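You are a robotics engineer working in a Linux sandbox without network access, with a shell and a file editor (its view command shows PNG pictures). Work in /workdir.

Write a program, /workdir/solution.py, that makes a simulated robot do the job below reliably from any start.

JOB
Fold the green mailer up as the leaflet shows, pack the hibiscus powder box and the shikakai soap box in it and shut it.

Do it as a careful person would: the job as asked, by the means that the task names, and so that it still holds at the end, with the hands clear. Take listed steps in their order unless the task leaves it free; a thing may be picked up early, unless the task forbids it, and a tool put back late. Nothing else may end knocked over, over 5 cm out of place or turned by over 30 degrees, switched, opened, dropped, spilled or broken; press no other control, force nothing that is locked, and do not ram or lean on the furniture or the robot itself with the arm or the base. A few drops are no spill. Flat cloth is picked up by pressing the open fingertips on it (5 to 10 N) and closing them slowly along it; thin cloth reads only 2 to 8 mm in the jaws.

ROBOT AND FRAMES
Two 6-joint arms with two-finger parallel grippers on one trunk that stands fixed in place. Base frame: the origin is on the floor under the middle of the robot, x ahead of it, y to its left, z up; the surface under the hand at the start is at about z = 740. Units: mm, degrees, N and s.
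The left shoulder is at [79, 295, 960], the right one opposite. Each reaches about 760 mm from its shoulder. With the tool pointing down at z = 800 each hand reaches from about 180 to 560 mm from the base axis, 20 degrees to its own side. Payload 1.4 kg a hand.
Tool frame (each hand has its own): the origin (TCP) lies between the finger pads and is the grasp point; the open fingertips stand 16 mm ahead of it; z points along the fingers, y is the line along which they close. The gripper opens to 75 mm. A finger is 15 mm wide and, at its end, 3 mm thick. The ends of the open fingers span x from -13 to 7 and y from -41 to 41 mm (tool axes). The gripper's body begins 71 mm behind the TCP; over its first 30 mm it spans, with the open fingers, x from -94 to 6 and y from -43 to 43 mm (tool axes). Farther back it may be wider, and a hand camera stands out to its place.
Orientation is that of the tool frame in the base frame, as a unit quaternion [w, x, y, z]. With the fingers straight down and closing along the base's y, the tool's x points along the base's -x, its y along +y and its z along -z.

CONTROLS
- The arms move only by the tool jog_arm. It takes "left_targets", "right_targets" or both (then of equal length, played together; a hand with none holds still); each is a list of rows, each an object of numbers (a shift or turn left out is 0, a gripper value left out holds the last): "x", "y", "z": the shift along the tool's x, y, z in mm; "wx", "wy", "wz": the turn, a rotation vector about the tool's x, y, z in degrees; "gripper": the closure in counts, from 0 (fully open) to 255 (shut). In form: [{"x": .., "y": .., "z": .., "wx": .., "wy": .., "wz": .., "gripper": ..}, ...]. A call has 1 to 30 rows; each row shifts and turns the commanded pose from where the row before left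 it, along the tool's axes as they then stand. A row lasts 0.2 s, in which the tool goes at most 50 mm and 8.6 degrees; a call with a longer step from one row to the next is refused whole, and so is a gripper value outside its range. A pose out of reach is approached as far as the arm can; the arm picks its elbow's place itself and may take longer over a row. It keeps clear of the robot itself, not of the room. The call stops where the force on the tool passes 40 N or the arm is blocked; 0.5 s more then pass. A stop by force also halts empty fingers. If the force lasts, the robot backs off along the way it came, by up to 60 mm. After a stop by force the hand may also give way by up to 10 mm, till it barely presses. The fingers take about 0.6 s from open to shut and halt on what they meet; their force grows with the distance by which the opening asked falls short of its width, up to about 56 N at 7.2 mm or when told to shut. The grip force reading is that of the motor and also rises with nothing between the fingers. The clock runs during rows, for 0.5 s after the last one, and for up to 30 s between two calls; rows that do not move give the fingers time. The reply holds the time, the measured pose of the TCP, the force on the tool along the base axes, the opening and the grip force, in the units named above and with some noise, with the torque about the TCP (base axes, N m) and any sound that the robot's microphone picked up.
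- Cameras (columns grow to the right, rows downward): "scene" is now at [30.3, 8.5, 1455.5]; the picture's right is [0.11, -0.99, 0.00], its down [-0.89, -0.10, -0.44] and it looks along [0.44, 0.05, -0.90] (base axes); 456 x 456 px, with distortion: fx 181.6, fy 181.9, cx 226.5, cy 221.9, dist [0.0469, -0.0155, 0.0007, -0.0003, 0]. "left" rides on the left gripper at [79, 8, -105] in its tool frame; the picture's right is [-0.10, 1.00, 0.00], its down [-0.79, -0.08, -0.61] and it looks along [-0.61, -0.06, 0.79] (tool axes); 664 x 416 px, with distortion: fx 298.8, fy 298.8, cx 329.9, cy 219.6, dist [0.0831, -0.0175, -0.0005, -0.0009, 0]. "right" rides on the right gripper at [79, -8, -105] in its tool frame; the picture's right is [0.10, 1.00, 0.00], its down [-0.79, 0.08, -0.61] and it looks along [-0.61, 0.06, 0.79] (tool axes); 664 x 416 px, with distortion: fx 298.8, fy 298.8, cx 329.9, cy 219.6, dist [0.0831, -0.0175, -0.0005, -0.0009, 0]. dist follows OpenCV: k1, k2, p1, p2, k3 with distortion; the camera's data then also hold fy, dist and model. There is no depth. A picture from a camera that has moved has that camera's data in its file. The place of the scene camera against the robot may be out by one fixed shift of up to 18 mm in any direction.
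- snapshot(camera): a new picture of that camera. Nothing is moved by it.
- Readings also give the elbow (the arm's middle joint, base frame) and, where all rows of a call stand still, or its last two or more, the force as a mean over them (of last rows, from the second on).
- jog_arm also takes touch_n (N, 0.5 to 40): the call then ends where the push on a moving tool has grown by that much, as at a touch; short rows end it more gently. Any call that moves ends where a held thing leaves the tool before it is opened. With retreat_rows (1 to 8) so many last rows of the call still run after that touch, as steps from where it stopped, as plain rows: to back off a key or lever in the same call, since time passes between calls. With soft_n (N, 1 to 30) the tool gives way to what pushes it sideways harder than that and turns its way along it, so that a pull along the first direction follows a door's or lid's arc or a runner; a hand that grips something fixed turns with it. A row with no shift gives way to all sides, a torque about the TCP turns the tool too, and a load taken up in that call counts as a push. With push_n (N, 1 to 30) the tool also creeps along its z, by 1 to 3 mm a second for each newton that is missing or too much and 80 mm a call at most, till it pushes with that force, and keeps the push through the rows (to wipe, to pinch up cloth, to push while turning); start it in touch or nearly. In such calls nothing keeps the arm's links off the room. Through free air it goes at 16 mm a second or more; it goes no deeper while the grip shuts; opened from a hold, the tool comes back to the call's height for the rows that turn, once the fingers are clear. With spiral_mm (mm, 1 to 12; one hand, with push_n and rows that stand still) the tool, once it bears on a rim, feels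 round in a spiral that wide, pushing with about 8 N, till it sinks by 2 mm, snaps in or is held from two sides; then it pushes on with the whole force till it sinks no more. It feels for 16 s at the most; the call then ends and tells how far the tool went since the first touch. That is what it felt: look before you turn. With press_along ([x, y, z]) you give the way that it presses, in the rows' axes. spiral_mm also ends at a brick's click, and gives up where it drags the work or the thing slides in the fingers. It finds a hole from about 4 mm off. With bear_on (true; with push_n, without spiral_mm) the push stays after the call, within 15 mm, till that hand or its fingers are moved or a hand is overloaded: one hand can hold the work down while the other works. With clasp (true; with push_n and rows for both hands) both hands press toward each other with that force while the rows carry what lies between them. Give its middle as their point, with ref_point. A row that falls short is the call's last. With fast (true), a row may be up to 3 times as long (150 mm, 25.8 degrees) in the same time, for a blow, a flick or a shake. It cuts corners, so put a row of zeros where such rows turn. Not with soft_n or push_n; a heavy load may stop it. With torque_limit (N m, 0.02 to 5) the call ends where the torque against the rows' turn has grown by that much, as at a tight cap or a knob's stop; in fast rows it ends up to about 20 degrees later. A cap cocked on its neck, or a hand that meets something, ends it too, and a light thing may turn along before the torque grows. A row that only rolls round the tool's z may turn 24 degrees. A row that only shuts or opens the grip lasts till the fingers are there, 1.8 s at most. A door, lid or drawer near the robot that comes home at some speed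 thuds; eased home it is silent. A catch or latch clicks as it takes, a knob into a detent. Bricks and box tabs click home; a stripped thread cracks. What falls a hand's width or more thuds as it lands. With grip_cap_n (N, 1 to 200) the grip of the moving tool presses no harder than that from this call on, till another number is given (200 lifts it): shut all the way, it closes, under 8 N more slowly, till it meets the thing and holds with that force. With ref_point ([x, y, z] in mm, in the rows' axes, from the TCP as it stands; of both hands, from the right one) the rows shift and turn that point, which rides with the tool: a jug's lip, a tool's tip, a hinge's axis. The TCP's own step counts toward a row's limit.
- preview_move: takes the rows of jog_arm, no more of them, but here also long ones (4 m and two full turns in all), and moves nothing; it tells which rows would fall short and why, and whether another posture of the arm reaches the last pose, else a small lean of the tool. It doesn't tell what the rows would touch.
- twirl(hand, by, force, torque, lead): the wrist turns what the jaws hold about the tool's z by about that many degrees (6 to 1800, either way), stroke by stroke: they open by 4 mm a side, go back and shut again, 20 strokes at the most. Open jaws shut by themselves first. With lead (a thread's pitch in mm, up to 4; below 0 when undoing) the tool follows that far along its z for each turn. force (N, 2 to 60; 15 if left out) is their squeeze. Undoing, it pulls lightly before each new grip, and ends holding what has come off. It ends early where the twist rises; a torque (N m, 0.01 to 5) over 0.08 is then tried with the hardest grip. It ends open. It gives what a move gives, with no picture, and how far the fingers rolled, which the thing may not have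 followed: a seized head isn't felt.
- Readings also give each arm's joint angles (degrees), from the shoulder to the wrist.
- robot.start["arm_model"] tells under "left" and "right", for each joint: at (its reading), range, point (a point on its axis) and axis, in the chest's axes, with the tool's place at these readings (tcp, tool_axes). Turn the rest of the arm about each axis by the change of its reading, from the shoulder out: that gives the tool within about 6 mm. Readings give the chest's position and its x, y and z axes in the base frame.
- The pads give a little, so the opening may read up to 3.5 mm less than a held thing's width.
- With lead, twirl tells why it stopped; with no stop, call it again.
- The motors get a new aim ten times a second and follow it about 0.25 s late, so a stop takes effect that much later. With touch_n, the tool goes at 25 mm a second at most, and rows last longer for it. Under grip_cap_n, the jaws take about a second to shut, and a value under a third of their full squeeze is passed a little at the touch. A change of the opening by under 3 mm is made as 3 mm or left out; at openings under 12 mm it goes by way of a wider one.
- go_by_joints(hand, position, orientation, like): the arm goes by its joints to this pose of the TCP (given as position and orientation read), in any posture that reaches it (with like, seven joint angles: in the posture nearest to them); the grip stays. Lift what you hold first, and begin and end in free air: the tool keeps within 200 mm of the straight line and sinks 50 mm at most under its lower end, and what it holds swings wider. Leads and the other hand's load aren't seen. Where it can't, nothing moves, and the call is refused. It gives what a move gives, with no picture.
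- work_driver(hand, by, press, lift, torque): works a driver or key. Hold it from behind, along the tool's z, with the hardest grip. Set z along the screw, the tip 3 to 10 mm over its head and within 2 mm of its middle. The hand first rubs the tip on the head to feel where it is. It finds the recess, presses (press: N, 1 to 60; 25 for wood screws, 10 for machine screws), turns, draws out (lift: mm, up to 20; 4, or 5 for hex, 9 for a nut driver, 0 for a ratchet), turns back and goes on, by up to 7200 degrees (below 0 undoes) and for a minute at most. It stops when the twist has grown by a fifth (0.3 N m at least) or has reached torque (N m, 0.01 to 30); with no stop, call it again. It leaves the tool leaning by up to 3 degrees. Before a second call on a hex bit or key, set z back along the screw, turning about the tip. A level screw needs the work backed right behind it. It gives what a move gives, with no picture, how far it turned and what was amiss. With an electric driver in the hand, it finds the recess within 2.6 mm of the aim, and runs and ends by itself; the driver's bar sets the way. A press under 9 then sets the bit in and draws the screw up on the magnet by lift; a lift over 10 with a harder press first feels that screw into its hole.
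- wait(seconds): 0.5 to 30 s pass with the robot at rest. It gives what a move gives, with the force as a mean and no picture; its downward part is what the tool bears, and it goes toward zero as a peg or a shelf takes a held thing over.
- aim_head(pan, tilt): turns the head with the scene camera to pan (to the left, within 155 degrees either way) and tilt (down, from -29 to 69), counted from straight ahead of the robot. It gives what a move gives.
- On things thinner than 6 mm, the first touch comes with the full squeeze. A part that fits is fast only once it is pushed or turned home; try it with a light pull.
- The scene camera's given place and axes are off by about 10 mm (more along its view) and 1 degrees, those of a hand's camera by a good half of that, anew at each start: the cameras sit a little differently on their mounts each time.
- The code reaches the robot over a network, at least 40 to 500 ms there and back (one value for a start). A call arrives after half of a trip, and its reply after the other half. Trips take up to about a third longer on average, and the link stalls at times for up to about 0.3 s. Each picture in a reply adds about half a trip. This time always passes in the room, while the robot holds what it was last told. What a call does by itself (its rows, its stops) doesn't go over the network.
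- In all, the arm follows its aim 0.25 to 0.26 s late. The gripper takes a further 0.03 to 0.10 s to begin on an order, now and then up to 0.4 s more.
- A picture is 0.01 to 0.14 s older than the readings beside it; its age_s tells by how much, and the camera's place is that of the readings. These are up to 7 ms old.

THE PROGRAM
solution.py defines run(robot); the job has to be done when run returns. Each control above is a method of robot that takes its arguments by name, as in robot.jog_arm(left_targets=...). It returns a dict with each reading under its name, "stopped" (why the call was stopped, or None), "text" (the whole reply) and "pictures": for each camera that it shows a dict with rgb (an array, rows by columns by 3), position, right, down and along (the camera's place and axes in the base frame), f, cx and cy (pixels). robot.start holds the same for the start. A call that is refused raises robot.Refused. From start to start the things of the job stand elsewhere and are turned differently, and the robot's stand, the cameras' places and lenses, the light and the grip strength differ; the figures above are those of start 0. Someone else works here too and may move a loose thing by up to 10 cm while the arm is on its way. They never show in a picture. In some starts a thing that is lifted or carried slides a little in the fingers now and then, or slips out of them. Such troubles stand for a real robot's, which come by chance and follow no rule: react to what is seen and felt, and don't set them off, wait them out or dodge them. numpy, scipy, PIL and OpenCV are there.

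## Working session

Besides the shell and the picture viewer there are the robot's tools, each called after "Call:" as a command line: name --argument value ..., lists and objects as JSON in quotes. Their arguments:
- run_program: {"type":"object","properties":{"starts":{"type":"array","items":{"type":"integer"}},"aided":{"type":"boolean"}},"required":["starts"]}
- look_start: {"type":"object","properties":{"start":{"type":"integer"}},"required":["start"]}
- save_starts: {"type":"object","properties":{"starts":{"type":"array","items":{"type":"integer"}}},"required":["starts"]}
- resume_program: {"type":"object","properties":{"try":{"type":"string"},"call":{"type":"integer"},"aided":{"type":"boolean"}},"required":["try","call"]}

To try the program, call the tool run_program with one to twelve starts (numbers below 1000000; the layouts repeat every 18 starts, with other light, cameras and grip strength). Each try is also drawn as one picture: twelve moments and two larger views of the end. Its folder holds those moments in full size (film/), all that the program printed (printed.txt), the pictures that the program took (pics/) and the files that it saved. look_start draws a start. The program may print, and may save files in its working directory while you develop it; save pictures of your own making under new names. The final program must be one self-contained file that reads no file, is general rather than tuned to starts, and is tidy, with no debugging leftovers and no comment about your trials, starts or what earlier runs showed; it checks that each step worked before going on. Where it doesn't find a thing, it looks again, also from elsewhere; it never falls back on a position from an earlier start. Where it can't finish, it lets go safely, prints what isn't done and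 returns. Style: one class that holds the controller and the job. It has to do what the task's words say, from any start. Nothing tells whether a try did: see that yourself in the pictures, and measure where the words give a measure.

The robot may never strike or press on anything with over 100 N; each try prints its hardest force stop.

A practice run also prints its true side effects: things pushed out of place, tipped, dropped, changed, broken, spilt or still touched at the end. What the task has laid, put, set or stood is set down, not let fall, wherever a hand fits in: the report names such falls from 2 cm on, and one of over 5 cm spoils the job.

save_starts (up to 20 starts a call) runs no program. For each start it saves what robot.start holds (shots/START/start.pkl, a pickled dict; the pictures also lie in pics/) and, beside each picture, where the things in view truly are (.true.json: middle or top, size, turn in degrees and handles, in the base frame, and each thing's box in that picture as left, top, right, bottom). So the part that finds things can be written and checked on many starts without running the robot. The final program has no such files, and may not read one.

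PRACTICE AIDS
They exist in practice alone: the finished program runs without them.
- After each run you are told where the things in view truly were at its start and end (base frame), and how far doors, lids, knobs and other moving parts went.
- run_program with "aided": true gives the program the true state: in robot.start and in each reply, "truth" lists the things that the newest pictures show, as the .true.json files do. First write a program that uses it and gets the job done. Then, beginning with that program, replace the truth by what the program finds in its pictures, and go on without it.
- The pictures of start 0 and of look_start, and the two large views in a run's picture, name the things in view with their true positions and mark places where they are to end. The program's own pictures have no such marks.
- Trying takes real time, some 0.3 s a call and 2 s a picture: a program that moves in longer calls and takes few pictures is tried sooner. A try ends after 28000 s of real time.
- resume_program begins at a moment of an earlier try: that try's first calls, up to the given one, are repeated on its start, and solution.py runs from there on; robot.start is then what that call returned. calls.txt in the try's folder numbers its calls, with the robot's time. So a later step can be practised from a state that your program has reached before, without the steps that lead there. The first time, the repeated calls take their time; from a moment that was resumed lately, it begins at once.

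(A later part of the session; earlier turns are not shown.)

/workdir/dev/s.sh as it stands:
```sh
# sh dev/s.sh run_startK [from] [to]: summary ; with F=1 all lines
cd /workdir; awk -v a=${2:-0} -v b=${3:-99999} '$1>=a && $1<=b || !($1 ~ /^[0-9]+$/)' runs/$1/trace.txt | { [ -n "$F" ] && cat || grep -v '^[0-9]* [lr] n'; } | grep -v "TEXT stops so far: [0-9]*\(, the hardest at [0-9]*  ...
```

```bash
cd /workdir; cat dev/devwrap.py; cat dev/ed.py; W=200 sh dev/s.sh 107_start307 | grep -v COURSE | tail -120
```

```text
# ======================= development wrapper (not part of the program) =======================
import pickle, time, os, traceback, re
np.set_printoptions(precision=1, suppress=True, linewidth=220)
TN={'front wall':'front','back wall':'back','lid':'lid','tuck flap':'tuck'}
for _a,_b in (('right','R'),('left','L')):
    TN.update({_a+' outer wall':'outer'+_b,_a+' wall top':'top'+_b,_a+' inner wall':'inner'+_b,_a+' back ear':'back ear'+_b,_a+' front ear':'front ear'+_b,_a+' lid wing':'wing'+_b})
def sh(n): return n.replace('back ear','be').replace('front ear','fe').replace('outer','o').replace('inner','i').replace('top','t').replace('wing','w')
def fm(v,d=0): return ','.join(f'%.{d}f'%a for a in v)
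class Spy:
    def __init__(s,robot,job): s.r=robot; s.job=job; s.Refused=robot.Refused; s.start=robot.start
    def __getattr__(s,name):
        def f(**kw):
            r=getattr(s.r,name)(**kw); j=s.job; j.calls+=1; j.take_truth(r)
            odd=[l for l in r['text'].splitlines() if not re.match(r'(time|left_|right_|chest|head pan|left joints|right joints|heard: click|stops so far)',l)]
            if odd and name!='snapshot': j.log('TEXT',' | '.join(odd)[:400])
            if name=='snapshot': j.last_pic=(kw['camera'],r['pictures'][kw['camera']])
            return r
        return f
class Dev(MailerJob):
    def __init__(s,robot):
        s.calls=0; s.tang={}; s.tpose=None; s.tbox={}; s.shown={}; s.t0=time.time(); s.npic=0
        MailerJob.__init__(s,Spy(robot,s))
    def log(s,*a): open('trace.txt','a').write(' '.join(map(str,(s.calls,*a)))+'\n')
    def take_truth(s,r):
        piv={}
        for t in r.get('truth') or []:
            n=TN.get(t['name'][13:])
            if n: s.tang[n]=t['now']; piv[n]=t['pivot']
            if t['name'].endswith(' box'): s.tbox[t['name']]=np.array([*t['centre'],t['yaw'],t.get('tilt',0)])
            if t['name']=='green mailer': s.tpose=np.array([*t['centre'][:2],t['yaw']]); s.tlift=(t['centre'][2]-741,t['tilt'])
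    def off(s):
        if s.tpose is None or s.pose is None: return ''
        d=s.tpose-s.pose; return 'mv'+fm([*(spin(Z,-s.pose[2])@[*d[:2],0])[:2]*[s.flip,1],wrap(d[2])*s.flip],1)+(' lift%.0f,%.0f'%s.tlift if max(s.tlift)>1 else '')
    def play(s,hand,rows,cap=None):
        try: MailerJob.play(s,hand,rows,cap)
        finally:
            if rows and s.pose is not None:
                ch={n:round(a) for n,a in s.tang.items() if abs(a-s.shown.get(n,0))>1.5}; s.shown.update({n:s.tang[n] for n in ch}); r=s.reading; o=f'{hand[0]} n{len(rows)}'
                if hand in s.goal and norm(s.reached(hand)-s.goal[hand].place)<40: o+=f" g{fm(s.goal[hand].place)} e{fm(s.reached(hand)-s.goal[hand].place)} F{fm(spin(Z,-s.pose[2])@r[hand+'_wrist_force']*[s.flip,1,1])} op{r[hand+'_opening']:.1f}/{r[hand+'_gripper_force']:.0f}"
                else: o+=' fly '+fm(r[hand+'_position'])+' e%.0f'%norm(s.measured(hand)[0]-s.aim[hand][0])
                s.log(o,s.off(),' '.join(f'{sh(n)}={a}' for n,a in s.mirrored(ch).items()),'CLICK'*('heard: click' in r['text']),r['stopped'] or '')
    def view(s,camera):
        v=MailerJob.view(s,camera); os.makedirs('v',exist_ok=True)
        pickle.dump(dict(cam=camera,pic=s.last_pic[1],read={k:a for k,a in s.reading.items() if k!='pictures'},x=s.errors,scene=s.scene_camera,pose=s.pose,angles=s.angles,tpose=s.tpose,tang=dict(s.tang),tbox=dict(s.tbox),locked=set(s.clicked)),open(f'v/{s.calls:04d}.pkl','wb')); return v
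    def read_folds(s,views,pose):
        f=MailerJob.read_folds(s,views,pose); s.share=max(f.share,s.share); return f
    def look(s,*hands):
        if s.script is not None: return
        t=time.time(); s.share=0; MailerJob.look(s,*hands)
        s.log('LOOK %.2f %.0fs'%(s.share,time.time()-t),fm(s.pose),s.off(),' '.join(f'{sh(n)}={a:.0f}'+(f'/{s.tang[n]:.0f}' if n in s.tang and abs(s.tang[n]-a)>2 else '') for n,a in s.angles.items() if abs(a)>2 or abs(s.tang.get(n,0))>2))
    def locate_box(s,name):
        MailerJob.locate_box(s,name); s.log('BOX',name[:4],fm(s.boxes[name]),'true',fm(s.tbox.get(name,[])))
    def save(s,name):
        d={k:v for k,v in s.__dict__.items() if k not in('robot','reading','last_pic')}; d['room']=tuple(s.room) if s.room else None; d['goal']={}
        pickle.dump(d,open(f'state_{s.calls}.pkl','wb')); s.log('SAVE',name,'t%.0f real%.0f'%(s.reading['time'],time.time()-s.t0))
    def load_state(s,run,call):
        s.__dict__.update(pickle.load(open(f'/workdir/runs/{run}/state_{call}.pkl','rb'))); s.moving=FOLDS; s.room=Room(*s.room); s.t0=time.time(); s.clicked=s.__dict__.pop('locked',s.clicked)
    def prepare(s,stage):
        t=time.time(); v=MailerJob.prepare(s,stage); sc=s.rehearse(v)[0]
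        s.log('PREP',stage.title[4:18],fm(s.pose),v.flip,v.worker,'leeway %.0f'%s.leeway(sc,s.pose[None])[0],'%.0fs'%(time.time()-t)); s.save('prepared'); return v
    def course(s,cost,toll):
        tc,path=MailerJob.course(s,cost,toll); s.log('COURSE',fm(path[0]),'->',fm(path[-1]),'cost %.0f togo %.0f'%(at_poses(cost,path[-1:])[0],at_poses(tc,path[:1])[0])); return tc,path
    def attempt(s,stage):
        if s.RESUME and s.FIRST:
            if s.FIRST not in stage.title: return
            s.FIRST=None
        if not stage.done(): s.save(stage.title)
        if s.STOP and s.STOP in stage.title: raise Setback('dev stop')
        MailerJob.attempt(s,stage)
    def call(s,control,**kw):
        try: MailerJob.call(s,control,**kw)
        except Setback as e: s.log('SETBACK',e); raise
    def require(s,c,trouble):
        if s.script is None and not c: s.log('SETBACK',trouble)
        MailerJob.require(s,c,trouble)
    def dwell(s,seconds):
        MailerJob.dwell(s,seconds)
        if s.script is None and s.RESUME and seconds>=20: s.robot.snapshot(camera='scene'); s.log('DWELL',*[f'{sh(n)}={a:.1f}' for n,a in s.mirrored(s.tang).items() if n in('back','lid','tuck','front')])
    def glance(s): MailerJob.glance(s); s.log('GLANCE',fm(s.pose),s.off())
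    def begin(s):
        if s.RESUME:
            s.load_state(*s.RESUME[:2])
            if len(s.RESUME)>2:
                s.calls=s.RESUME[2]; s.aim={h:s.measured(h) for h in SIDE}; s.take_truth(s.reading); s.pose=s.tpose.copy(); s.angles={**s.angles,**s.tang}; s.recover(); s.glance(); s.look()
            return s.stages(min((1,-1),key=s.swing_cost) if s.angles['back']<30 else 1)
        st=MailerJob.begin(s); s.log('CAL',fm(s.pose),s.off(),*[fm(e,1) for e in s.errors.values()]); return st
    RESUME=None; STOP=None; FIRST=None
def _logged(n):
    def f(s,*a,**k):
        if s.script is None: s.log('>',n,*[x if isinstance(x,str) else fm(x) for x in a if isinstance(x,str) or isinstance(x,np.ndarray) and x.shape==(3,) and n in('put','pick')])
        return getattr(MailerJob,n)(s,*a,**k)
    return f
for _n in 'pry take_edge hold_down hold_front push_ear nudge_back crease_side roll_side seat_side crease_flap squeeze_flap carry drag park put pick draw_box slide_aside lift_wing recover'.split(): setattr(Dev,_n,_logged(_n))
def main(robot,table={},stop=None):
    t=robot.start['time']; Dev.RESUME=None; Dev.STOP=stop
    if t>0: Dev.RESUME,Dev.FIRST,Dev.STOP=table[min(table,key=lambda k:abs(k-t))]
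    s=Dev(robot)
    try: s.do()
    except Exception: s.log(traceback.format_exc()); print('CRASH',traceback.format_exc()[-300:])
    s.log('END real%.0f'%(time.time()-s.t0))
def sub(p,a,b,n=1):
    p='/workdir/'+p; s=open(p).read(); assert s.count(a)>=1,('missing',p,a[:60]); assert n==0 or s.count(a)==n,('count',s.count(a),a[:60]); open(p,'w').write(s.replace(a,b))
def between(p,a,b,new):
    p='/workdir/'+p; s=open(p).read(); i=s.index(a); j=s.index(b,i+1) if b else len(s); open(p,'w').write(s[:i]+new+s[j:])
A,B,C,D,E,F=['src/'+n+'.py' for n in 'a_geometry b_vision c_control d_looking e_placing f_folding'.split()]; W='dev/devwrap.py'
237 SAVE prepared t610 real567
238 > hold_front
251 LOOK 0.91 6s 449,-4,-85 mv-2.9,-6.9,0.3 f=88 b=83 feR=-10 feL=-13/-11
251 > push_ear back
261 > push_ear front
276 LOOK 0.88 6s 449,-3,-86 mv-2.0,-6.1,0.6 f=87 b=67 beR=85 feR=89/91 feL=-12
276 SAVE the left ears are not in t724 real634
277 > park shikakai soap box
279 BOX shik 559,259,120 true 550,261,749,-60,0
281 > pick left shikakai soap box 559,259,300
289 > put left shikakai soap box 580,280,-40
296 PREP left ears are  449,-3,-86 -1 left leeway 14 15s
296 SAVE prepared t764 real648
296 > hold_front
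309 LOOK 0.93 7s 454,-5,-87 mv2.8,-6.6,-0.3 f=89 b=67 beR=86 feR=92 feL=-10
309 > push_ear back
319 > push_ear front
334 LOOK 0.92 4s 454,-7,-89 mv4.0,-6.1,-0.1 f=88 b=71 beR=85 feR=90 beL=85 feL=93
334 SAVE the right side is not locked t869 real714
335 PREP right side is  454,-7,-89 1 right leeway 14 1s
335 SAVE prepared t869 real716
336 > hold_front
347 LOOK 0.86 7s 455,-7,-89 mv-2.6,-6.1,0.4 f=88 b=71 beR=85 feR=90 beL=85 feL=95/93
347 > pry innerR
365 LOOK 0.91 8s 456,-7,-90 mv-3.3,-7.4,0.7 f=87 b=72 iR=6/9 beR=86 feR=90 beL=85 feL=95/93
365 > crease_side
365 > take_edge innerR
377 > nudge_back
386 LOOK 0.89 8s 457,-8,-89 mv-3.9,-6.5,0.3 f=87 b=72 oR=40 iR=11 beR=86 feR=90 beL=87 feL=94
386 > nudge_back
395 LOOK 0.93 9s 456,-5,-89 mv-1.3,-5.5,0.2 f=88 b=73 oR=40/42 iR=12/9 beR=85 feR=90 beL=85 feL=94
395 > roll_side
401 > seat_side
421 TEXT stopped in row 6 (right hand): the held thing left the tool; the commanded pose is now the measured one
421 SETBACK stopped in row 6 (right hand): the held thing left the tool; the commanded pose is now the measured one
421 > recover
431 LOOK 0.82 8s 458,-6,-89 mv-2.5,-5.6,0.3 f=88 b=77 oR=52 tR=29/32 iR=67/62 beR=84 feR=90 beL=85 feL=93
432 PREP right side is  458,-6,-89 1 right leeway 14 2s
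432 SAVE prepared t1096 real880
433 > hold_front
447 LOOK 0.87 7s 457,-6,-89 mv-1.0,-5.8,-0.2 f=88 b=77 oR=50 tR=33 iR=65/62 beR=84 feR=89 beL=85 feL=94
447 > nudge_back
456 LOOK 0.86 7s 458,-7,-89 mv-1.9,-6.9,0.3 f=88 b=86 oR=50 tR=32 iR=64/62 beR=84 feR=89 beL=85 feL=97/93
456 > roll_side
463 > seat_side
509 LOOK 0.89 6s 459,-8,-89 mv-3.0,-6.3,-0.1 f=88 b=81 oR=51 tR=45/34 iR=64/73 beR=85 feR=91 beL=84 feL=95/93
510 > carry
524 LOOK 0.79 7s 421,38,-76 mv-3.4,-5.2,-0.1 f=89 b=79 oR=50/52 tR=46/34 iR=63/73 beR=83/86 feR=89 beL=84 feL=92
524 PREP right side is  421,38,-76 1 right leeway 14 25s
524 SAVE prepared t1338 real1050
525 > hold_front
536 LOOK 0.87 6s 421,39,-76 mv-2.6,-6.0,0.8 f=88 b=79 oR=51 tR=46/34 iR=63/73 beR=83/86 feR=88 beL=84 feL=94
536 > nudge_back
545 LOOK 0.85 9s 423,38,-76 mv-4.1,-6.8,0.7 f=88 b=86 oR=50 tR=46/34 iR=64/73 beR=83/86 feR=88 beL=84 feL=95/92
545 > roll_side
552 > seat_side
584 TEXT stopped in row 7 (right hand): the arm was blocked; the commanded pose is now the measured one
584 SETBACK stopped in row 7 (right hand): the arm was blocked; the commanded pose is now the measured one
584 > recover
594 LOOK 0.90 8s 424,37,-76 mv-5.0,-5.2,0.5 f=88 b=82 oR=50 tR=42/35 iR=68/74 beR=84/86 feR=87/90 beL=84 feL=92
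595 PREP right side is  424,37,-76 1 right leeway 14 2s
595 SAVE prepared t1521 real1207
596 > hold_front
608 LOOK 0.91 9s 423,39,-75 mv-1.8,-5.6,0.4 f=88 b=82 oR=51 tR=40/35 iR=71/73 beR=84/86 feR=86/89 beL=85 feL=94
608 > nudge_back
617 LOOK 0.89 10s 423,37,-75 mv-2.0,-5.7,0.5 f=87 b=86 oR=49/51 tR=43/34 iR=68/73 beR=84/86 feR=86/89 beL=85 feL=94
617 > roll_side
623 > seat_side
665 TEXT stopped in row 7 (right hand): the arm was blocked; the commanded pose is now the measured one
665 SETBACK stopped in row 7 (right hand): the arm was blocked; the commanded pose is now the measured one
665 > recover
675 LOOK 0.94 7s 426,37,-75 mv-3.1,-6.3,0.2 f=88 b=83 oR=50 tR=40/35 iR=70/74 beR=84/86 feR=86/89 beL=84 feL=93
676 > carry
689 LOOK 0.93 5s 502,37,-82 mv-4.7,-6.9,0.3 f=87 b=81 oR=49/52 tR=42/35 iR=72 beR=85 feR=85/89 beL=84 feL=90
689 PREP right side is  502,37,-82 1 right leeway 14 24s
689 SAVE prepared t1775 real1429
690 > hold_front
703 LOOK 0.87 8s 502,38,-82 mv-3.3,-6.3,0.5 f=88 b=81 oR=51 tR=42/35 iR=69/73 beR=85 feR=85/89 beL=84 feL=94
703 > nudge_back
712 LOOK 0.83 8s 502,38,-83 mv-3.2,-7.1,0.5 f=88 b=86 oR=50 tR=40/35 iR=70/74 beR=84 feR=84/89 beL=83 feL=94/92
712 > roll_side
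717 > seat_side
737 TEXT stopped in row 7 (right hand): the arm was blocked; the commanded pose is now the measured one
737 SETBACK stopped in row 7 (right hand): the arm was blocked; the commanded pose is now the measured one
737 > recover
747 LOOK 0.85 6s 503,38,-83 mv-2.3,-6.5,0.6 f=88 b=83 oR=51 tR=40/35 iR=70/74 beR=84 feR=83/89 beL=85 feL=94
748 PREP right side is  503,38,-83 1 right leeway 14 2s
748 SAVE prepared t1924 real1558
749 > hold_front
760 LOOK 0.92 9s 506,35,-83 mv-2.7,-7.6,-0.2 f=88 b=83 oR=50/52 tR=41/35 iR=72 beR=84/86 feR=83/89 beL=85 feL=93
760 > nudge_back
769 LOOK 0.89 7s 506,35,-83 mv-2.8,-7.8,-0.1 f=87 b=86 oR=49/52 tR=43/35 iR=69/74 beR=83/86 feR=81/89 beL=83 feL=95/92
769 > roll_side
775 > seat_side
796 TEXT stopped in row 7 (right hand): the arm was blocked; the commanded pose is now the measured one
796 SETBACK stopped in row 7 (right hand): the arm was blocked; the commanded pose is now the measured one
796 > recover
806 LOOK 0.91 5s 505,34,-83 mv-3.5,-5.8,0.7 f=88 b=83 oR=50 tR=42/35 iR=69/74 beR=84 feR=82/89 beL=84 feL=93
807 > carry
822 LOOK 0.91 7s 428,-42,-97 mv-3.4,-5.8,-0.1 f=89 b=81 oR=50 tR=43/35 iR=66/74 beR=85 feR=82/89 beL=83 feL=91
822 PREP right side is  428,-42,-97 1 right leeway 14 23s
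822 SAVE prepared t2108 real1709
823 > hold_front
836 LOOK 0.86 6s 430,-40,-97 mv-0.6,-6.1,-0.0 f=88 b=81 oR=51 tR=40/35 iR=71/73 beR=82/86 feR=83/89 beL=84 feL=92
836 > nudge_back
845 LOOK 0.88 8s 430,-41,-97 mv-0.9,-5.4,-0.0 f=88 b=86 oR=49/51 tR=40/35 iR=70/74 beR=83/86 feR=82/89 beL=87/84 feL=92
845 > roll_side
850 > seat_side
899 LOOK 0.90 6s 432,-42,-97 mv-1.0,-6.6,-0.2 f=88 b=81 oR=50/52 tR=42/35 iR=69/74 beR=85 feR=91 beL=83 feL=91
900 PREP right side is  432,-42,-97 1 right leeway 14 2s
900 SAVE prepared t2311 real1870
901 > hold_front
913 LOOK 0.83 8s 432,-44,-97 mv-1.2,-5.8,0.0 f=90 b=80 oR=51 tR=38/35 iR=69/74 beR=84/86 feR=91 beL=85 feL=92
913 > nudge_back
922 LOOK 0.85 7s 432,-44,-97 mv-1.0,-5.5,-0.1 f=88 b=86 oR=49/52 tR=44/35 iR=67/74 beR=84/86 feR=89 beL=84 feL=94
922 > roll_side
929 > seat_side
977 LOOK 0.91 7s 435,-45,-97 mv-1.7,-7.0,0.6 f=88 b=81 oR=52 tR=42/36 iR=69/74 beR=86 feR=89 beL=83 feL=91
977 > recover
981 END real2029
```

```bash
cd /workdir; cat src/f_folding.py
```

```text
    # -------------------------------------------------------------------------------- folding

    def pry(self, name, hinge, out, length, tool, tilts, dwell):
        """Lifts a flat panel a little, so that a finger fits under it.

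        One fingertip holds the card down just past the hinge, the other catches the panel's edge, and
        the hand tips over the first, till the panel stands at the last of the tilts.
        """
        hand, axis, outer = self.worker, np.cross(out, Z), np.sign(tool[:, 1] @ out)
        hinge, wide = np.r_[hinge, CARD], length + 9

        def on(place, width, tilt=-2.5, force=0 * Z, share=0.33, **more):
            """The inner fingertip at a place; the outer one bears a share of the force."""
            return Way(place, spin(axis, tilt) @ tool, force, low_corner(tool, -outer * width / 2),
                       torque=np.cross(share * width * out, force), **more)

        self.approach(hand, on(hinge + 50 * Z, wide, opening=wide))
        for shift in (0, -5, 5):
            place = hinge + shift * out
            self.move(hand, on(place + 9 * Z, wide, opening=wide), cap=200)
            self.settle(hand)
            self.move(hand, on(place - 4 * Z, wide), on(place, wide, force=-19 * Z), step=6)
            self.move(hand, *[on(place, length - 3, force=-19 * Z - out, opening=length - 5)] * 5, cap=22)
            self.grip(hand, length - 14, rows=4, cap=10)
            width = self.opening(hand, length - 3)
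            if length - 12 < width < length + 1:
                break
            self.move(hand, on(place, width), on(place + 16 * Z, width), step=8)
        else:
            raise Setback('the edge of the card could not be caught')
        pivot = hinge + out * (length + 1.5 - width)
        for tilt in np.array(tilts) - np.clip(self.fold(name), 0, 10):
            self.move(hand, on(pivot, width, tilt - 2.5, -17 * Z, 0, opening=length - 20, folds={name: tilt}), turn=2)
            if self.reading[hand + '_gripper_force'] < 2.5 and self.script is None:
                break
        else:
            self.dwell(dwell)
        self.grip(hand, FULL_OPENING, rows=2)
        tipped = spin(axis, tilt - 2.5)
        self.move(hand, on(pivot + tipped @ (8 * Z + 3 * out), width, tilt - 2.5, folds={name: 10}),
                  on(pivot + tipped @ (25 * Z + 8 * out) + 20 * Z, width, tilt - 2.5))
        self.look(hand)

    def take_edge(self, name, hinge, out, length, tool, rise):
        """Pinches a panel that has risen by some degrees, with a tool that would stand upright at 90.

        A low one is first scooped up to 25 degrees; once under its edge the finger leaves the table,
        where it would dig in. Gives the panel's angle and the pinch's distance from the hinge.
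        """
        hand, axis, hinge = self.worker, np.cross(out, Z), np.r_[hinge, CARD / 2]
        angle, depth = max(rise, 25), min(23, (length * cos_sin(rise)[1] - CARD) / cos_sin(25)[1])
        raised, tool = spin(axis, angle), spin(axis, angle - 90) @ tool
        point = low_corner(tool, -15 * np.sign(tool[:, 1] @ raised[:, 2]))
        if rise < 20:
            edge = hinge + out * length * cos_sin(rise)[0]
            self.approach(hand, Way(edge + 8 * out + 50 * Z, tool, point=point, opening=30),
                          Way(edge + 8 * out + 6 * Z, tool, point=point))
            self.move(hand, Way(edge + 8 * out, tool, -1.5 * Z, point), Way(edge - 5 * out, tool, -Z - out, point),
                      *[Way(edge - out * inward + 3 * Z, tool, -out, point) for inward in (6, 7, depth + 2)], step=6)
        else:
            clear = hinge + spin(axis, rise) @ (out * (length + 12) - 11 * Z)
            self.approach(hand, Way(clear + 25 * (out + Z), tool, point=point, opening=30), Way(clear, tool, point=point))
        inside = hinge + raised @ out * (length - depth)
        self.move(hand, Way(inside - raised @ Z * CARD / 2, tool, point=point, folds={name: angle}), step=6)
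        self.pinch(hand, Way(inside, tool, point=point * [1, 0, 1]))
        return angle, length - depth

    def raise_front(self):
        """Folds the front wall well past upright, so that it springs back to stand."""
        hand, hinge, tool = self.worker, np.array([22, -56.5, CARD / 2]), leaning(30)
        if self.fold('front') < 6:
            self.look(hand)
            self.pry('front', hinge[:2], -Y, 63, DOWN, (15, 27), 30)
            self.require(self.fold('front') > 6, 'the front wall did not lift')
        start, radius = self.take_edge('front', hinge[:2], -Y, 63, tool, self.fold('front'))

        def turned_to(angle, effort=0.0, opening=None, radius=radius + 3):
            place = hinge - spin(-X, angle) @ Y * radius
            force = -np.interp(angle, [100, 110], [6, 8]) * effort * Z
            return Way(place, spin(-X, angle - 90) @ tool, force, opening=opening, folds={'front': angle},
                       torque=np.cross(hinge - place, force) - 260 * effort * X)

        for angles in np.array_split(np.linspace(start + 7, 147, 13), 3):
            self.move(hand, *[turned_to(angle, 1) for angle in angles], turn=4)
        self.check_card(hand)
        self.dwell(30)
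        self.move(hand, *[turned_to(86 + 61 * share, share) for share in (0.75, 0.5, 0.25, 0)])
        self.move(hand, turned_to(86, opening=30), turned_to(86), turned_to(86), turned_to(86, radius=115))

    def lift_wing(self):
        self.look(self.worker)
        self.pry('wingR', (82, 186), X, 54, leaning(30, 90), (15, 25, 31), 5)

    def raise_back(self, second_hold):
        """Swings the lid, and with it the back wall, up by a wing while the helper holds the blank down."""
        hand, helper, out = self.worker, self.helper, np.array(cos_sin(-25))
        at, flat = np.array([136, 178]) - 16 * out, self.fold('back') < 30

        def scooping(depth, angle, off, opening=None):
            return astride('wingR', {'wingR': angle}, at + (16 - depth) * out, -25, 27 - angle, off, opening=opening)

        def swung(back, wing, azimuth, force=0, opening=None, away=0):
            way = astride('wingR', {'back': back, 'wingR': wing}, at + away * np.array(cos_sin(azimuth)), azimuth,
                          force=-force * Z, point=TIP / 2, opening=opening)
            return way._replace(tool=astride('wingR', {'back': min(back, 78 + 0.4 * back), 'wingR': wing}, at, azimuth).tool)

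        if flat:
            self.hold_down((-20, 20), spin(X, 20) @ leaning(10))
            self.look(hand)
            rise = max(self.fold('wingR'), 6)
            near = scooping(-10, rise, 6, 22)
            self.approach(hand, near._replace(place=near.place + 50 * Z), near)
            self.move(hand, scooping(9, rise, 7), step=6)
            self.move(hand, scooping(11, 27, 9), scooping(24, 27, 8), step=8)
            self.pinch(hand, scooping(24, 27, 0), cap=10)
            self.move(hand, swung(15, 27, -22), swung(30, 25, -10), swung(45, 22, 3), swung(60, 18, 15),
                      swung(75, 12, 25), swung(90, 5, 28, 1), swung(92, 5, 28, 5), step=14, turn=6)
            self.check_card(hand)
            self.lift_off(helper, 30)
            self.hold_down((-200, 20), second_hold)
        else:
            self.hold_down((-200, 20), second_hold)
            folds = self.fold('back'), self.fold('wingR'), 28
            self.approach(hand, swung(*folds, opening=40, away=70), swung(*folds, away=45))
            self.move(hand, swung(*folds), step=10)
            self.pinch(hand, swung(*folds), cap=10)
        self.move(hand, swung(105, 0, 28, 4), swung(120, -5, 26, 4), swung(135, -10, 24, 4), swung(145, -10, 22, 4),
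                  swung(158, -10, 22, 5), step=10, turn=6)
        self.check_card(hand)
        self.dwell(90)
        self.move(hand, swung(145, -10, 22, 3), swung(120, -5, 26, 2), swung(100, 0, 28), swung(86, 0, 28), step=14)
        self.move(hand, *[swung(84, 0, 28, opening=40)] * 2, swung(84, 0, 28, away=60), cap=200)
        self.lift_off(helper, 70)

    def swings(self, flip):
        """The variants of raising the back wall by the wing of one side."""
        holds = leaning(35), spin(X, 10) @ DOWN @ spin(Z, -90), spin(X, 40) @ DOWN @ spin(Z, -90)
        return [sided(partial(self.raise_back, hold), flip) for hold in holds]

    def swing_cost(self, flip):
        scripts = (self.rehearse(variant, {**self.angles, 'front': 87})[0] for variant in self.swings(flip))
        return min(self.discomfort(script, POSES).min() for script in scripts)

    def hold_down(self, at, tool):
        place = np.r_[at, CARD]
        self.approach(self.helper, Way(place + 65 * Z, tool, opening=0), Way(place + 11 * Z, tool))
        self.move(self.helper, Way(place - 8 * Z, tool), Way(place, tool, -14 * Z), step=8)
        self.holding.add(self.helper)

    def hold_front(self, force):
        """The helper pins the mailer to the table by its front wall, leaning out of the worker's way."""
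        self.take_front(self.helper, -42, leaning(42))
        height = self.reached(self.helper)[2]
        self.move(self.helper, *[self.front_grip(-42, leaning(42), height, force=f) for f in (force / 2, force)], step=5)
        self.look(self.worker)

    def push_ear(self, wall):
        """Pushes an ear far in from behind with the shut fingers, so that it springs back square."""
        hand, name, back = self.worker, wall + ' earR', wall == 'back'

        def behind(angle, off=7, push=0.0, down=0.0, up=0, wall_angle=None):
            late = np.clip((angle - 50) / 65, 0, 1)
            folds = {wall: wall_angle or (86 - 6 * late if back else 89), name: angle}
            if back:
                at, tool = (131.9, 85 - 1.5 * late), along_side(33 + 30 * late, 23 + 21 * late)
            else:
                at, tool = (126.9, -96.5), along_side(33, 18 - 8 * late)
            return Way(on_card(name, folds, *at, -off) + up * np.array([0.5, 0, 1.2]), tool,
                       push * panel_frames(folds)[name][0][:, 2] - back * down * Z, opening=0, folds={name: angle})

        first = behind(min(self.fold(name), 0), 22, wall_angle=self.fold(wall))._replace(folds={})
        self.approach(hand, first._replace(place=first.place + [22, 0, 54]), first)
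        self.move(hand, behind(0), behind(15, push=1.5), behind(30, push=1.5), step=8)
        self.move(hand, *[behind(angle, push=1.5, down=angle / 120) for angle in (45, 60, 75, 90)], step=8, turn=4)
        self.move(hand, *[behind(angle, 5, 1.5, 1) for angle in (105, 120, 135, 150)], step=6, turn=4)
        self.dwell(20)
        self.move(hand, behind(130, push=1, down=1), behind(110, push=0.6, down=1), behind(90, push=0.3), behind(78),
                  behind(75, 16), behind(75, 16, up=50), step=12)
        self.expect({name: 88, 'back': min(self.fold('back'), 72)})

    def fold_ears(self):
        self.hold_front(15)
        for wall in ('back', 'front'):
            if self.fold(wall + ' earR') < EAR_IN:
                self.push_ear(wall)
        self.let_go(self.helper)

    def nudge_back(self):
        """Pushes the lid forward by a wing and lets it come back slowly.

        The back wall then stays upright; if it leans, its ear stands too high for the side to roll over it.
        """
        def behind(angle, off=10, x=122, up=0):
            return Way(on_card('back', {'back': angle}, x, 175, -off) + up * Z, along_side(30, 35), opening=0)

        hand, start = self.worker, self.fold('back')
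        self.fly(hand, behind(start, 32, 168, 20))
        self.move(hand, behind(start, 32))
        self.move(hand, behind(start), behind(87), behind(96), step=6)
        self.move(hand, behind(88), behind(81), behind(75), step=4)
        self.move(hand, behind(75, 22), behind(75, 22, 168, 20))
        self.expect({'back': 84})

    def crease_side(self):
        """Takes a side by its free edge and folds its outer wall, which then stays half way up."""
        hand, rise = self.worker, self.fold('outerR') + self.fold('topR') + self.fold('innerR')
        _, radius = self.take_edge('innerR', (163.1, -5), X, 62.2, along_side(90, 30), max(rise, 7))

        def bent(angles, force=0.0, opening=None, radius=radius):
            tool, folds = along_side(sum(angles), 30), side_angles(*angles)
            return Way(on_card('innerR', folds, 163.1 + radius, -5), tool, force * spin(-Y, sum(angles)) @ Z,
                       low_corner(tool), opening, folds=folds)

        most, rest = np.array([82, 4, 18]), np.array([40, 0, 5])
        self.move(hand, *[bent((outer, 5, 20), 1.5) for outer in (12, 30, 50, 70)], bent(most, 1.5), turn=4, step=12)
        self.check_card(hand)
        self.dwell(5)
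        self.move(hand, *[bent(rest + (most - rest) * share, share) for share in (0.75, 0.5, 0.25, 0)], step=15)
        self.move(hand, bent(rest, opening=30), bent(rest), bent(rest), bent(rest, radius=78), step=10)

    def roll_side(self):
        """Pushes a side up and rolls it over the ears with one finger, till the jaws straddle the wall.

        A side that is already bent far over is pushed up by its outer wall instead.
        """
        hand, start = self.worker, (self.fold('outerR'), self.fold('topR'), self.fold('innerR'))

        def pushing(angles, tilt, opening, force=(0, 0), radius=40, off=0, panel='innerR'):
            tool, folds, finger = along_side(tilt, 28), side_angles(*angles), -1 if panel == 'innerR' else 1
            point = low_corner(tool, finger * np.sign(tool[0, 1]) * (opening / 2 + 1))
            return Way(on_card(panel, folds, PANELS[panel].hinge[0] + radius, 3, -CARD / 2 - off), tool,
                       np.array([force[0], 0, force[1]]), point, opening, folds=folds)

        def raising(outer, tilt, force=0, off=0):
            return pushing((outer, *start[1:]), tilt, 55, (-force, 0), 48, off, 'outerR')

        def tucking(top, inner):
            reach = 95.5 - on_card('innerR', side_angles(90, top, inner), 207.1, 0, -CARD / 2)[0]
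            return pushing((90, top, inner), 90, reach, (0, -3), 44)

        if start[1] + start[2] < 60:
            near = pushing(start, 28, 20, off=22)
            ways = [pushing(start, 28, 20), pushing(((start[0] + 90) / 2, 5, 18), 45, 40, (-1, 0)),
                    pushing((90, 10, 22), 60, 60, (-2, -1)), pushing((90, 35, 35), 75, 75, (-2, -3)),
                    pushing((90, 55, 45), 88, 75, (-1, -4))]
        else:
            near = raising(start[0], 33, off=18)
            ways = [raising(start[0], 33), raising((start[0] + 90) / 2, 42, 2), raising(90, 52, 4), raising(90, 80, 3)]
        self.approach(hand, near._replace(place=near.place + [25, 0, 40]), near)
        self.move(hand, *ways, step=9, turn=5)
        self.move(hand, *[tucking(*angles) for angles in ((65, 55), (72, 65), (78, 75)) for _ in range(3)], step=5)

    def on_wall(self, opening, height=26, force=0):
        tool = along_side(90, 28)
        return Way(np.array([90.6, 3, height]), tool, -force * Z, low_corner(tool), opening,
                   folds=side_angles(90, 82, 98))
< truncated lines 258-265 >
... stroke, squeeze in enumerate((13, 13, 16, 10, 13)):
            if stroke:
                self.move(hand, *[self.goal[hand]._replace(opening=20)] * 2, on_wall(20, 48), *[on_wall(12, 48)] * 2,
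                          on_wall(12), step=8, cap=200)
            for _ in range(5):
                self.move(hand, *[on_wall(0)] * 8, cap=200)
                if self.opening(hand, 8.7) < 12:
                    break
                self.move(hand, *[on_wall(self.opening(hand, 8.7) + 5, height) for height in (26, 26, 34)], step=4)
            self.require(6 < self.opening(hand, 8.7) < 12, 'the side wall is not in the jaws')
            self.move(hand, *[on_wall(0)] * 6, cap=squeeze)
            start = self.reached(hand)[2]
            for force in (12, 18, 22, 25, 28, 31):
                self.move(hand, *[on_wall(None, start, force)] * 2, step=3)
                if self.reached(hand)[2] < 21 or (self.clicks >= 2 and force >= 22):
                    break
            self.move(hand, *[on_wall(None, self.reached(hand)[2] + 4)] * 2, step=6)
            if stroke and self.clicks >= 2:
                break
        self.move(hand, *[self.goal[hand]._replace(opening=26)] * 3, on_wall(26, 110), cap=200)

    def fold_side(self):
        def rise():
            return self.fold('outerR') + self.fold('topR') + self.fold('innerR')

        self.hold_front(18)
        if self.fold('outerR') > STANDING:
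            self.clicks = 2
            self.approach(self.worker, self.on_wall(26, 110), self.on_wall(26, 80))
            self.move(self.worker, self.on_wall(26), step=12)
        else:
            if self.fold('outerR') < 20:
                for _ in range(2):
                    if rise() < 4:
                        self.pry('innerR', (163.1, 0), X, 62.2, leaning(26, 90), (15, 25, 33), 3)
                self.require(4 < rise() < 60, 'the side did not lift')
                self.crease_side()
            for _ in range(2):
                if not self.locked('L' if self.flip > 0 else 'R'):
                    self.nudge_back()
                self.look(self.worker)
                if self.fold('back') > 82:
                    break
            self.require(self.fold('outerR') > 20, 'the side did not stay up')
            self.clicks = 0
            self.roll_side()
        self.seat_side()
        if self.clicks >= 2:
            self.clicked.add('R' if self.flip > 0 else 'L')
        self.expect({'back': 89, 'back earR': 90, 'front earR': 90})
        self.let_go(self.helper)

    def locked(self, side):
        """A side that is not held by its tabs springs half way down again."""
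        return side in self.clicked and self.angles['outer' + side] > STANDING

    def is_packed(self, name):
        return name in self.packed

    def pack(self, name, slot):
        """Brings a box in under the standing lid and slides it to the back, out of the tuck flap's way."""
        hand = self.worker

        def at(height, y=3):
            return Way(np.array([slot, y, CARD + height]), leaning(PACKING_LEAN, 90), point=PAD_CENTRE)

        def deliver():
            self.approach(hand, at(130, y=-70), at(105, y=-15), at(90, y=-4))
            self.set_down(hand, name, at, at(10, y=11)._replace(force=Y))
            self.move(hand, at(90, y=-4), at(130, y=-70), step=15)

        if self.script is not None:
            return deliver()
        for _ in range(3):
            self.locate_box(name)
            self.rest(self.helper)
            grips = self.box_grips(name, [hand], [PACKING_LEAN])
            if grips:
                self.transfer(name, grips[0], deliver)
                return self.spot_boxes(self.view('scene'))
            self.park(name, NOWHERE, [hand])
        raise Setback(f'the {name} cannot be gripped')

    def crease_flap(self, name, at, azimuth, most, effort):
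        """Pinches a flap of the standing lid and bends it, so that it stays about half way in.

        effort gives the force and the torque for a place of the fingers.
        """
        hand, start, rest = self.worker, self.fold(name), 0.56 * most
        lid = {'back': self.fold('back'), 'lid': self.fold('lid')}

        def bent(angle, share=0.0, away=0, opening=None):
            way = astride(name, {**lid, name: angle}, at + away * np.array(cos_sin(azimuth)), azimuth, opening=opening)
            force, torque = effort(way.place)
            return way._replace(force=share * force, torque=share * torque)

        self.approach(hand, bent(start, away=62, opening=36), bent(start, away=33))
        self.move(hand, bent(start), step=10)
        self.pinch(hand, bent(start))
        self.move(hand, bent(start + 15, 0.8), *[bent(angle, 1) for angle in np.linspace(start + 25, most, 8)], turn=4)
        self.check_card(hand)
        self.dwell(4)
        self.move(hand, bent((most + rest) / 2, 0.5), bent(rest), bent(rest, opening=36), bent(rest), bent(rest),
                  bent(rest, away=48), turn=5)
        self.look(hand)
        self.require(self.fold(name) > 25, 'a flap did not stay bent')

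    def squeeze_flap(self, name, hinge, inward, edge, lean, torque, lever, give=0):
        """Folds a half bent flap over with one finger while the other stands behind the lid.

        The finger works at a lever from the hinge; give is how far the lid leans along meanwhile.
        Stops at 138 degrees and gives the function that makes the ways for further angles.
        """
        hand, start = self.worker, self.fold(name)
        first = min(start, 85)
        rotation, origin = panel_frames(self.mirrored(self.angles))['lid']
        cos_lean, sin_lean = cos_sin(lean)
        tool = rotation @ pointing(inward * cos_lean - edge * sin_lean,
                                   (edge * cos_lean + inward * sin_lean) * (1 if name == 'tuck' else -1))

        def squeezed(angle, effort=0.0, gap=1, radius=lever, away=0, opening=None):
            c, s = cos_sin(angle)
            height = radius * s - CARD / 2 * c + give * np.interp(angle, [first, 90, 102, 138], [0, 1, 0.9, 0])
            depth = -radius * c - CARD / 2 * s - 6 * sin_lean - away
            opening = opening or height + CARD / 2 + gap
            return Way(rotation @ (hinge + inward * depth + Z * (height - opening / 2)) + origin, tool,
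                       rotation @ (inward * s + Z * max(c, 0)) * effort * torque / radius, opening=opening,
                       folds={name: angle})

        self.approach(hand, squeezed(first, gap=10, away=45), squeezed(first, gap=10, away=16))
        self.move(hand, *[squeezed(angle, np.interp(angle, [start, start + 35], [0.1, 0.9]), 10)
                          for angle in np.linspace(first, 90, 5)], step=5)
        self.move(hand, squeezed(102, 1, 8), squeezed(114, 1, 5), squeezed(126, 1), step=4, cap=20)
        self.move(hand, *[squeezed(138, 1)] * 3, step=4)
        return squeezed

    def fold_wing(self):
        hand = self.worker
        self.hold_front(15)
        if self.fold('wingR') < 35:
            self.crease_flap('wingR', np.array([114, 182]), 35, 102, lambda place: (0 * Z, -190 * Z))
        squeezed = self.squeeze_flap('wingR', np.array([82, 183, 0]), -X, Y, 25, 200, 39)
        self.move(hand, *[squeezed(150, 1, radius=42)] * 2, *[squeezed(153, 1, radius=40)] * 4, step=4)
        self.dwell(25)
        self.move(hand, *[way for way in (squeezed(150, 0.8, radius=42), squeezed(135, 0.6), squeezed(125, 0.4, 4),
                                          squeezed(116, 0.3, opening=50)) for _ in range(2)], step=6, cap=200)
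        self.move(hand, *[squeezed(116, 0.3, opening=opening) for opening in (56, 62, 68)])
        self.move(hand, squeezed(100, opening=68), squeezed(80, opening=68), step=2)
        self.move(hand, squeezed(80, away=45, opening=68))
        self.expect({'wingR': 92})
        self.let_go(self.helper)

    def on_lid(self, angle, off=1.5, force=0):
        return Way(LID_HINGE + spin(X, angle) @ [-45, off, 75], spin(Y, -35) @ spin(X, 10) @ DOWN, -force * Z,
                   opening=0, folds={'lid': angle})

    def lower_lid(self):
        """Lowers the lid with the tuck flap squeezed under it, and lets the flap spring against the front wall.

        The flap is not folded flat, for it is its spring that keeps the lid down, and the finger stays
        short of its edge, which would catch on the pad like a barb. The helper lets go before the
        squeeze, as the flap would come down on its gripper, and is left on the lid.
        """
        hand, helper, push = self.worker, self.helper, 1.2 * Y - 3 * Z
        if self.fold('tuck') < 30:
            self.hold_front(15)
            self.crease_flap('tuck', np.array([57, 264.7]), 45, 76,
                             lambda place: (push, 215 * X + np.cross(([0, 57, 174] - place) * (Y + Z), push)))
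            self.let_go(helper)
            self.rest(helper)
            self.look(hand)
        upright, give = self.fold('lid') < 16, np.interp(self.fold('tuck'), [50, 80], [12, 0])
        held = self.squeeze_flap('tuck', np.array([20, 229.3, 0]), -Y, X, 40, 215 * upright, 44, give)(138)
        self.require((held.place - self.reached(hand)) @ held.tool[:, 2] < 15, 'the tuck flap did not fold')
        start = self.fold('lid')
        outward = spin(X, start) @ Z
        excess = np.clip((held.place - self.reached(hand)) @ outward + 4, 0, 12)
        held = held._replace(place=held.place + upright * excess * outward)

        def lowered(angle, effort=0.0, opening=None, away=0, up=0, tuck=130):
            tool = spin(X, angle - start) @ held.tool
            place = LID_HINGE + spin(X, angle - start) @ (held.place - LID_HINGE + up * Y) - away * tool[:, 2]
            force = spin(X, angle) @ [0, -np.interp(angle, [0, 25], [1, 2.8]), -np.interp(angle, [0, 45], [5, 1.5])]
            return Way(place, tool, effort * force, opening=opening, folds={'lid': angle, 'tuck': tuck})

        self.loose_grip = True
        self.move(hand, lowered(start, 0.7 * upright), step=4)
        self.holding.add(hand)
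        for angle in np.linspace(start, TUCKED, 11)[1:]:
            self.move(hand, lowered(angle, min(1, (angle - start) / (0.7 * abs(start) + 1))), turn=3)
        self.approach(helper, self.on_lid(TUCKED, 60), self.on_lid(TUCKED, 14))
        self.move(helper, self.on_lid(TUCKED, 0, 3), step=4)
        self.move(hand, *[lowered(TUCKED, 0, held.opening + 8, 0, 4)] * 2, lowered(TUCKED, 0, None, 25, 4, 110),
                  lowered(TUCKED, 0, None, 50, 4, 103), lowered(TUCKED, 0, None, 55, 35, 103), step=6)
        self.loose_grip = False

    def shut(self):
        """Gets the tuck flap in behind the front wall, then presses the lid home.

        The finger presses and rises where it has come to lie, since a pull along the lid would free the flap.
        """
        def in_place(rise, force=0):
            return on_lid(91, 0, force)._replace(place=self.reached(helper) + rise * Z)

        helper, on_lid, start = self.helper, self.on_lid, self.fold('lid')
        if start < TUCKED:
            self.lower_lid()
        else:
            self.approach(helper, on_lid(start, 60), on_lid(start, 14))
        self.move(helper, *[on_lid(angle, 0, force) for angle, force in ((75, 4), (83, 5)) if angle > start],
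                  on_lid(90, 0, 6), step=4)
        self.move(helper, *[in_place(-3, 12)] * 2, step=4)
        self.dwell(30)
        self.move(helper, in_place(0, 3), in_place(4), in_place(14), step=2)
        self.move(helper, in_place(60))
        self.expect({'lid': 91, 'tuck': 89})

    # ------------------------------------------------------------------------------- the job

    def stages(self, swing_flip):
        def folded(least, *names):
            return lambda: all(self.angles[name] >= least for name in names)

        def ears(side):
            return 'back ear' + side, 'front ear' + side

        sides, walls = (('right', 'R', 1), ('left', 'L', -1)), ('front', 'back', 'lid')
        wing = 'wingR' if swing_flip > 0 else 'wingL'
        return [
            Stage('the front wall is not up', folded(74, 'front'), ('front', 'front earR', 'front earL'),
                  [Variant(flip, hand, self.raise_front) for flip, hand in product((1, -1), SIDE)]),
            Stage('the lid is not lifted', folded(6, wing), (wing,),
                  [Variant(swing_flip, hand, self.lift_wing) for hand in SIDE]),
            Stage('the back wall is not up', folded(74, 'back'), (*walls, *ears('R'), *ears('L'), 'wingR', 'wingL'),
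                  self.swings(swing_flip)),
            *[Stage(f'the {word} ears are not in', folded(EAR_IN, *ears(side)), (*walls, *ears('R'), *ears('L')),
                    [sided(self.fold_ears, flip)]) for word, side, flip in sides],
            *[Stage(f'the {word} side is not locked', partial(self.locked, side),
                    (*walls, *ears(side), 'outer' + side, 'top' + side, 'inner' + side),
                    [sided(self.fold_side, flip)]) for word, side, flip in sides],
            *[Stage(f'the {name} is not packed', partial(self.is_packed, name), ('lid',),
                    [Variant(1, hand, partial(self.pack, name, slot), name) for hand in SIDE])
              for name, slot in zip(BOXES, (30, -32))],
            *[Stage(f'the {word} wing is not in', folded(83, 'wing' + side), ('lid', 'wing' + side),
                    [sided(self.fold_wing, flip)]) for word, side, flip in sides],
            Stage('the lid is not shut', folded(86, 'lid'), ('lid', 'tuck'),
                  [sided(self.shut, flip) for flip in (1, -1)])]

    def attempt(self, stage):
        """Tries a stage till a look shows it done."""
        trouble, self.moving, self.failed_at = 'it did not hold', stage.folds, []
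        for attempt in range(ATTEMPTS + 1):
            try:
                if attempt:
                    self.look()
                if stage.done():
                    return
                if attempt:
                    self.failed_at.append(self.pose)
                if attempt < ATTEMPTS:
                    self.flip, self.worker, action, _ = self.prepare(stage)
                    self.rest(self.helper)
                    action()
            except Setback as setback:
                trouble = str(setback)
                self.recover()
        raise Setback(trouble)

    def begin(self):
        """Gets to know the place, and gives the stages as they suit it."""
        self.survey()
        self.calibrate()
        stages = self.stages(min((1, -1), key=self.swing_cost))
        self.foresee(stages)
        return stages

    def do(self):
        left = self.stages(1)
        try:
            left = self.begin()
            while left:
                self.later_zones.pop(left[0].title, None)
                self.attempt(left[0])
                left.pop(0)
        except Setback as setback:
            print(f'Not finished ({setback}):', '; '.join(stage.title for stage in left))
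        self.recover()
```

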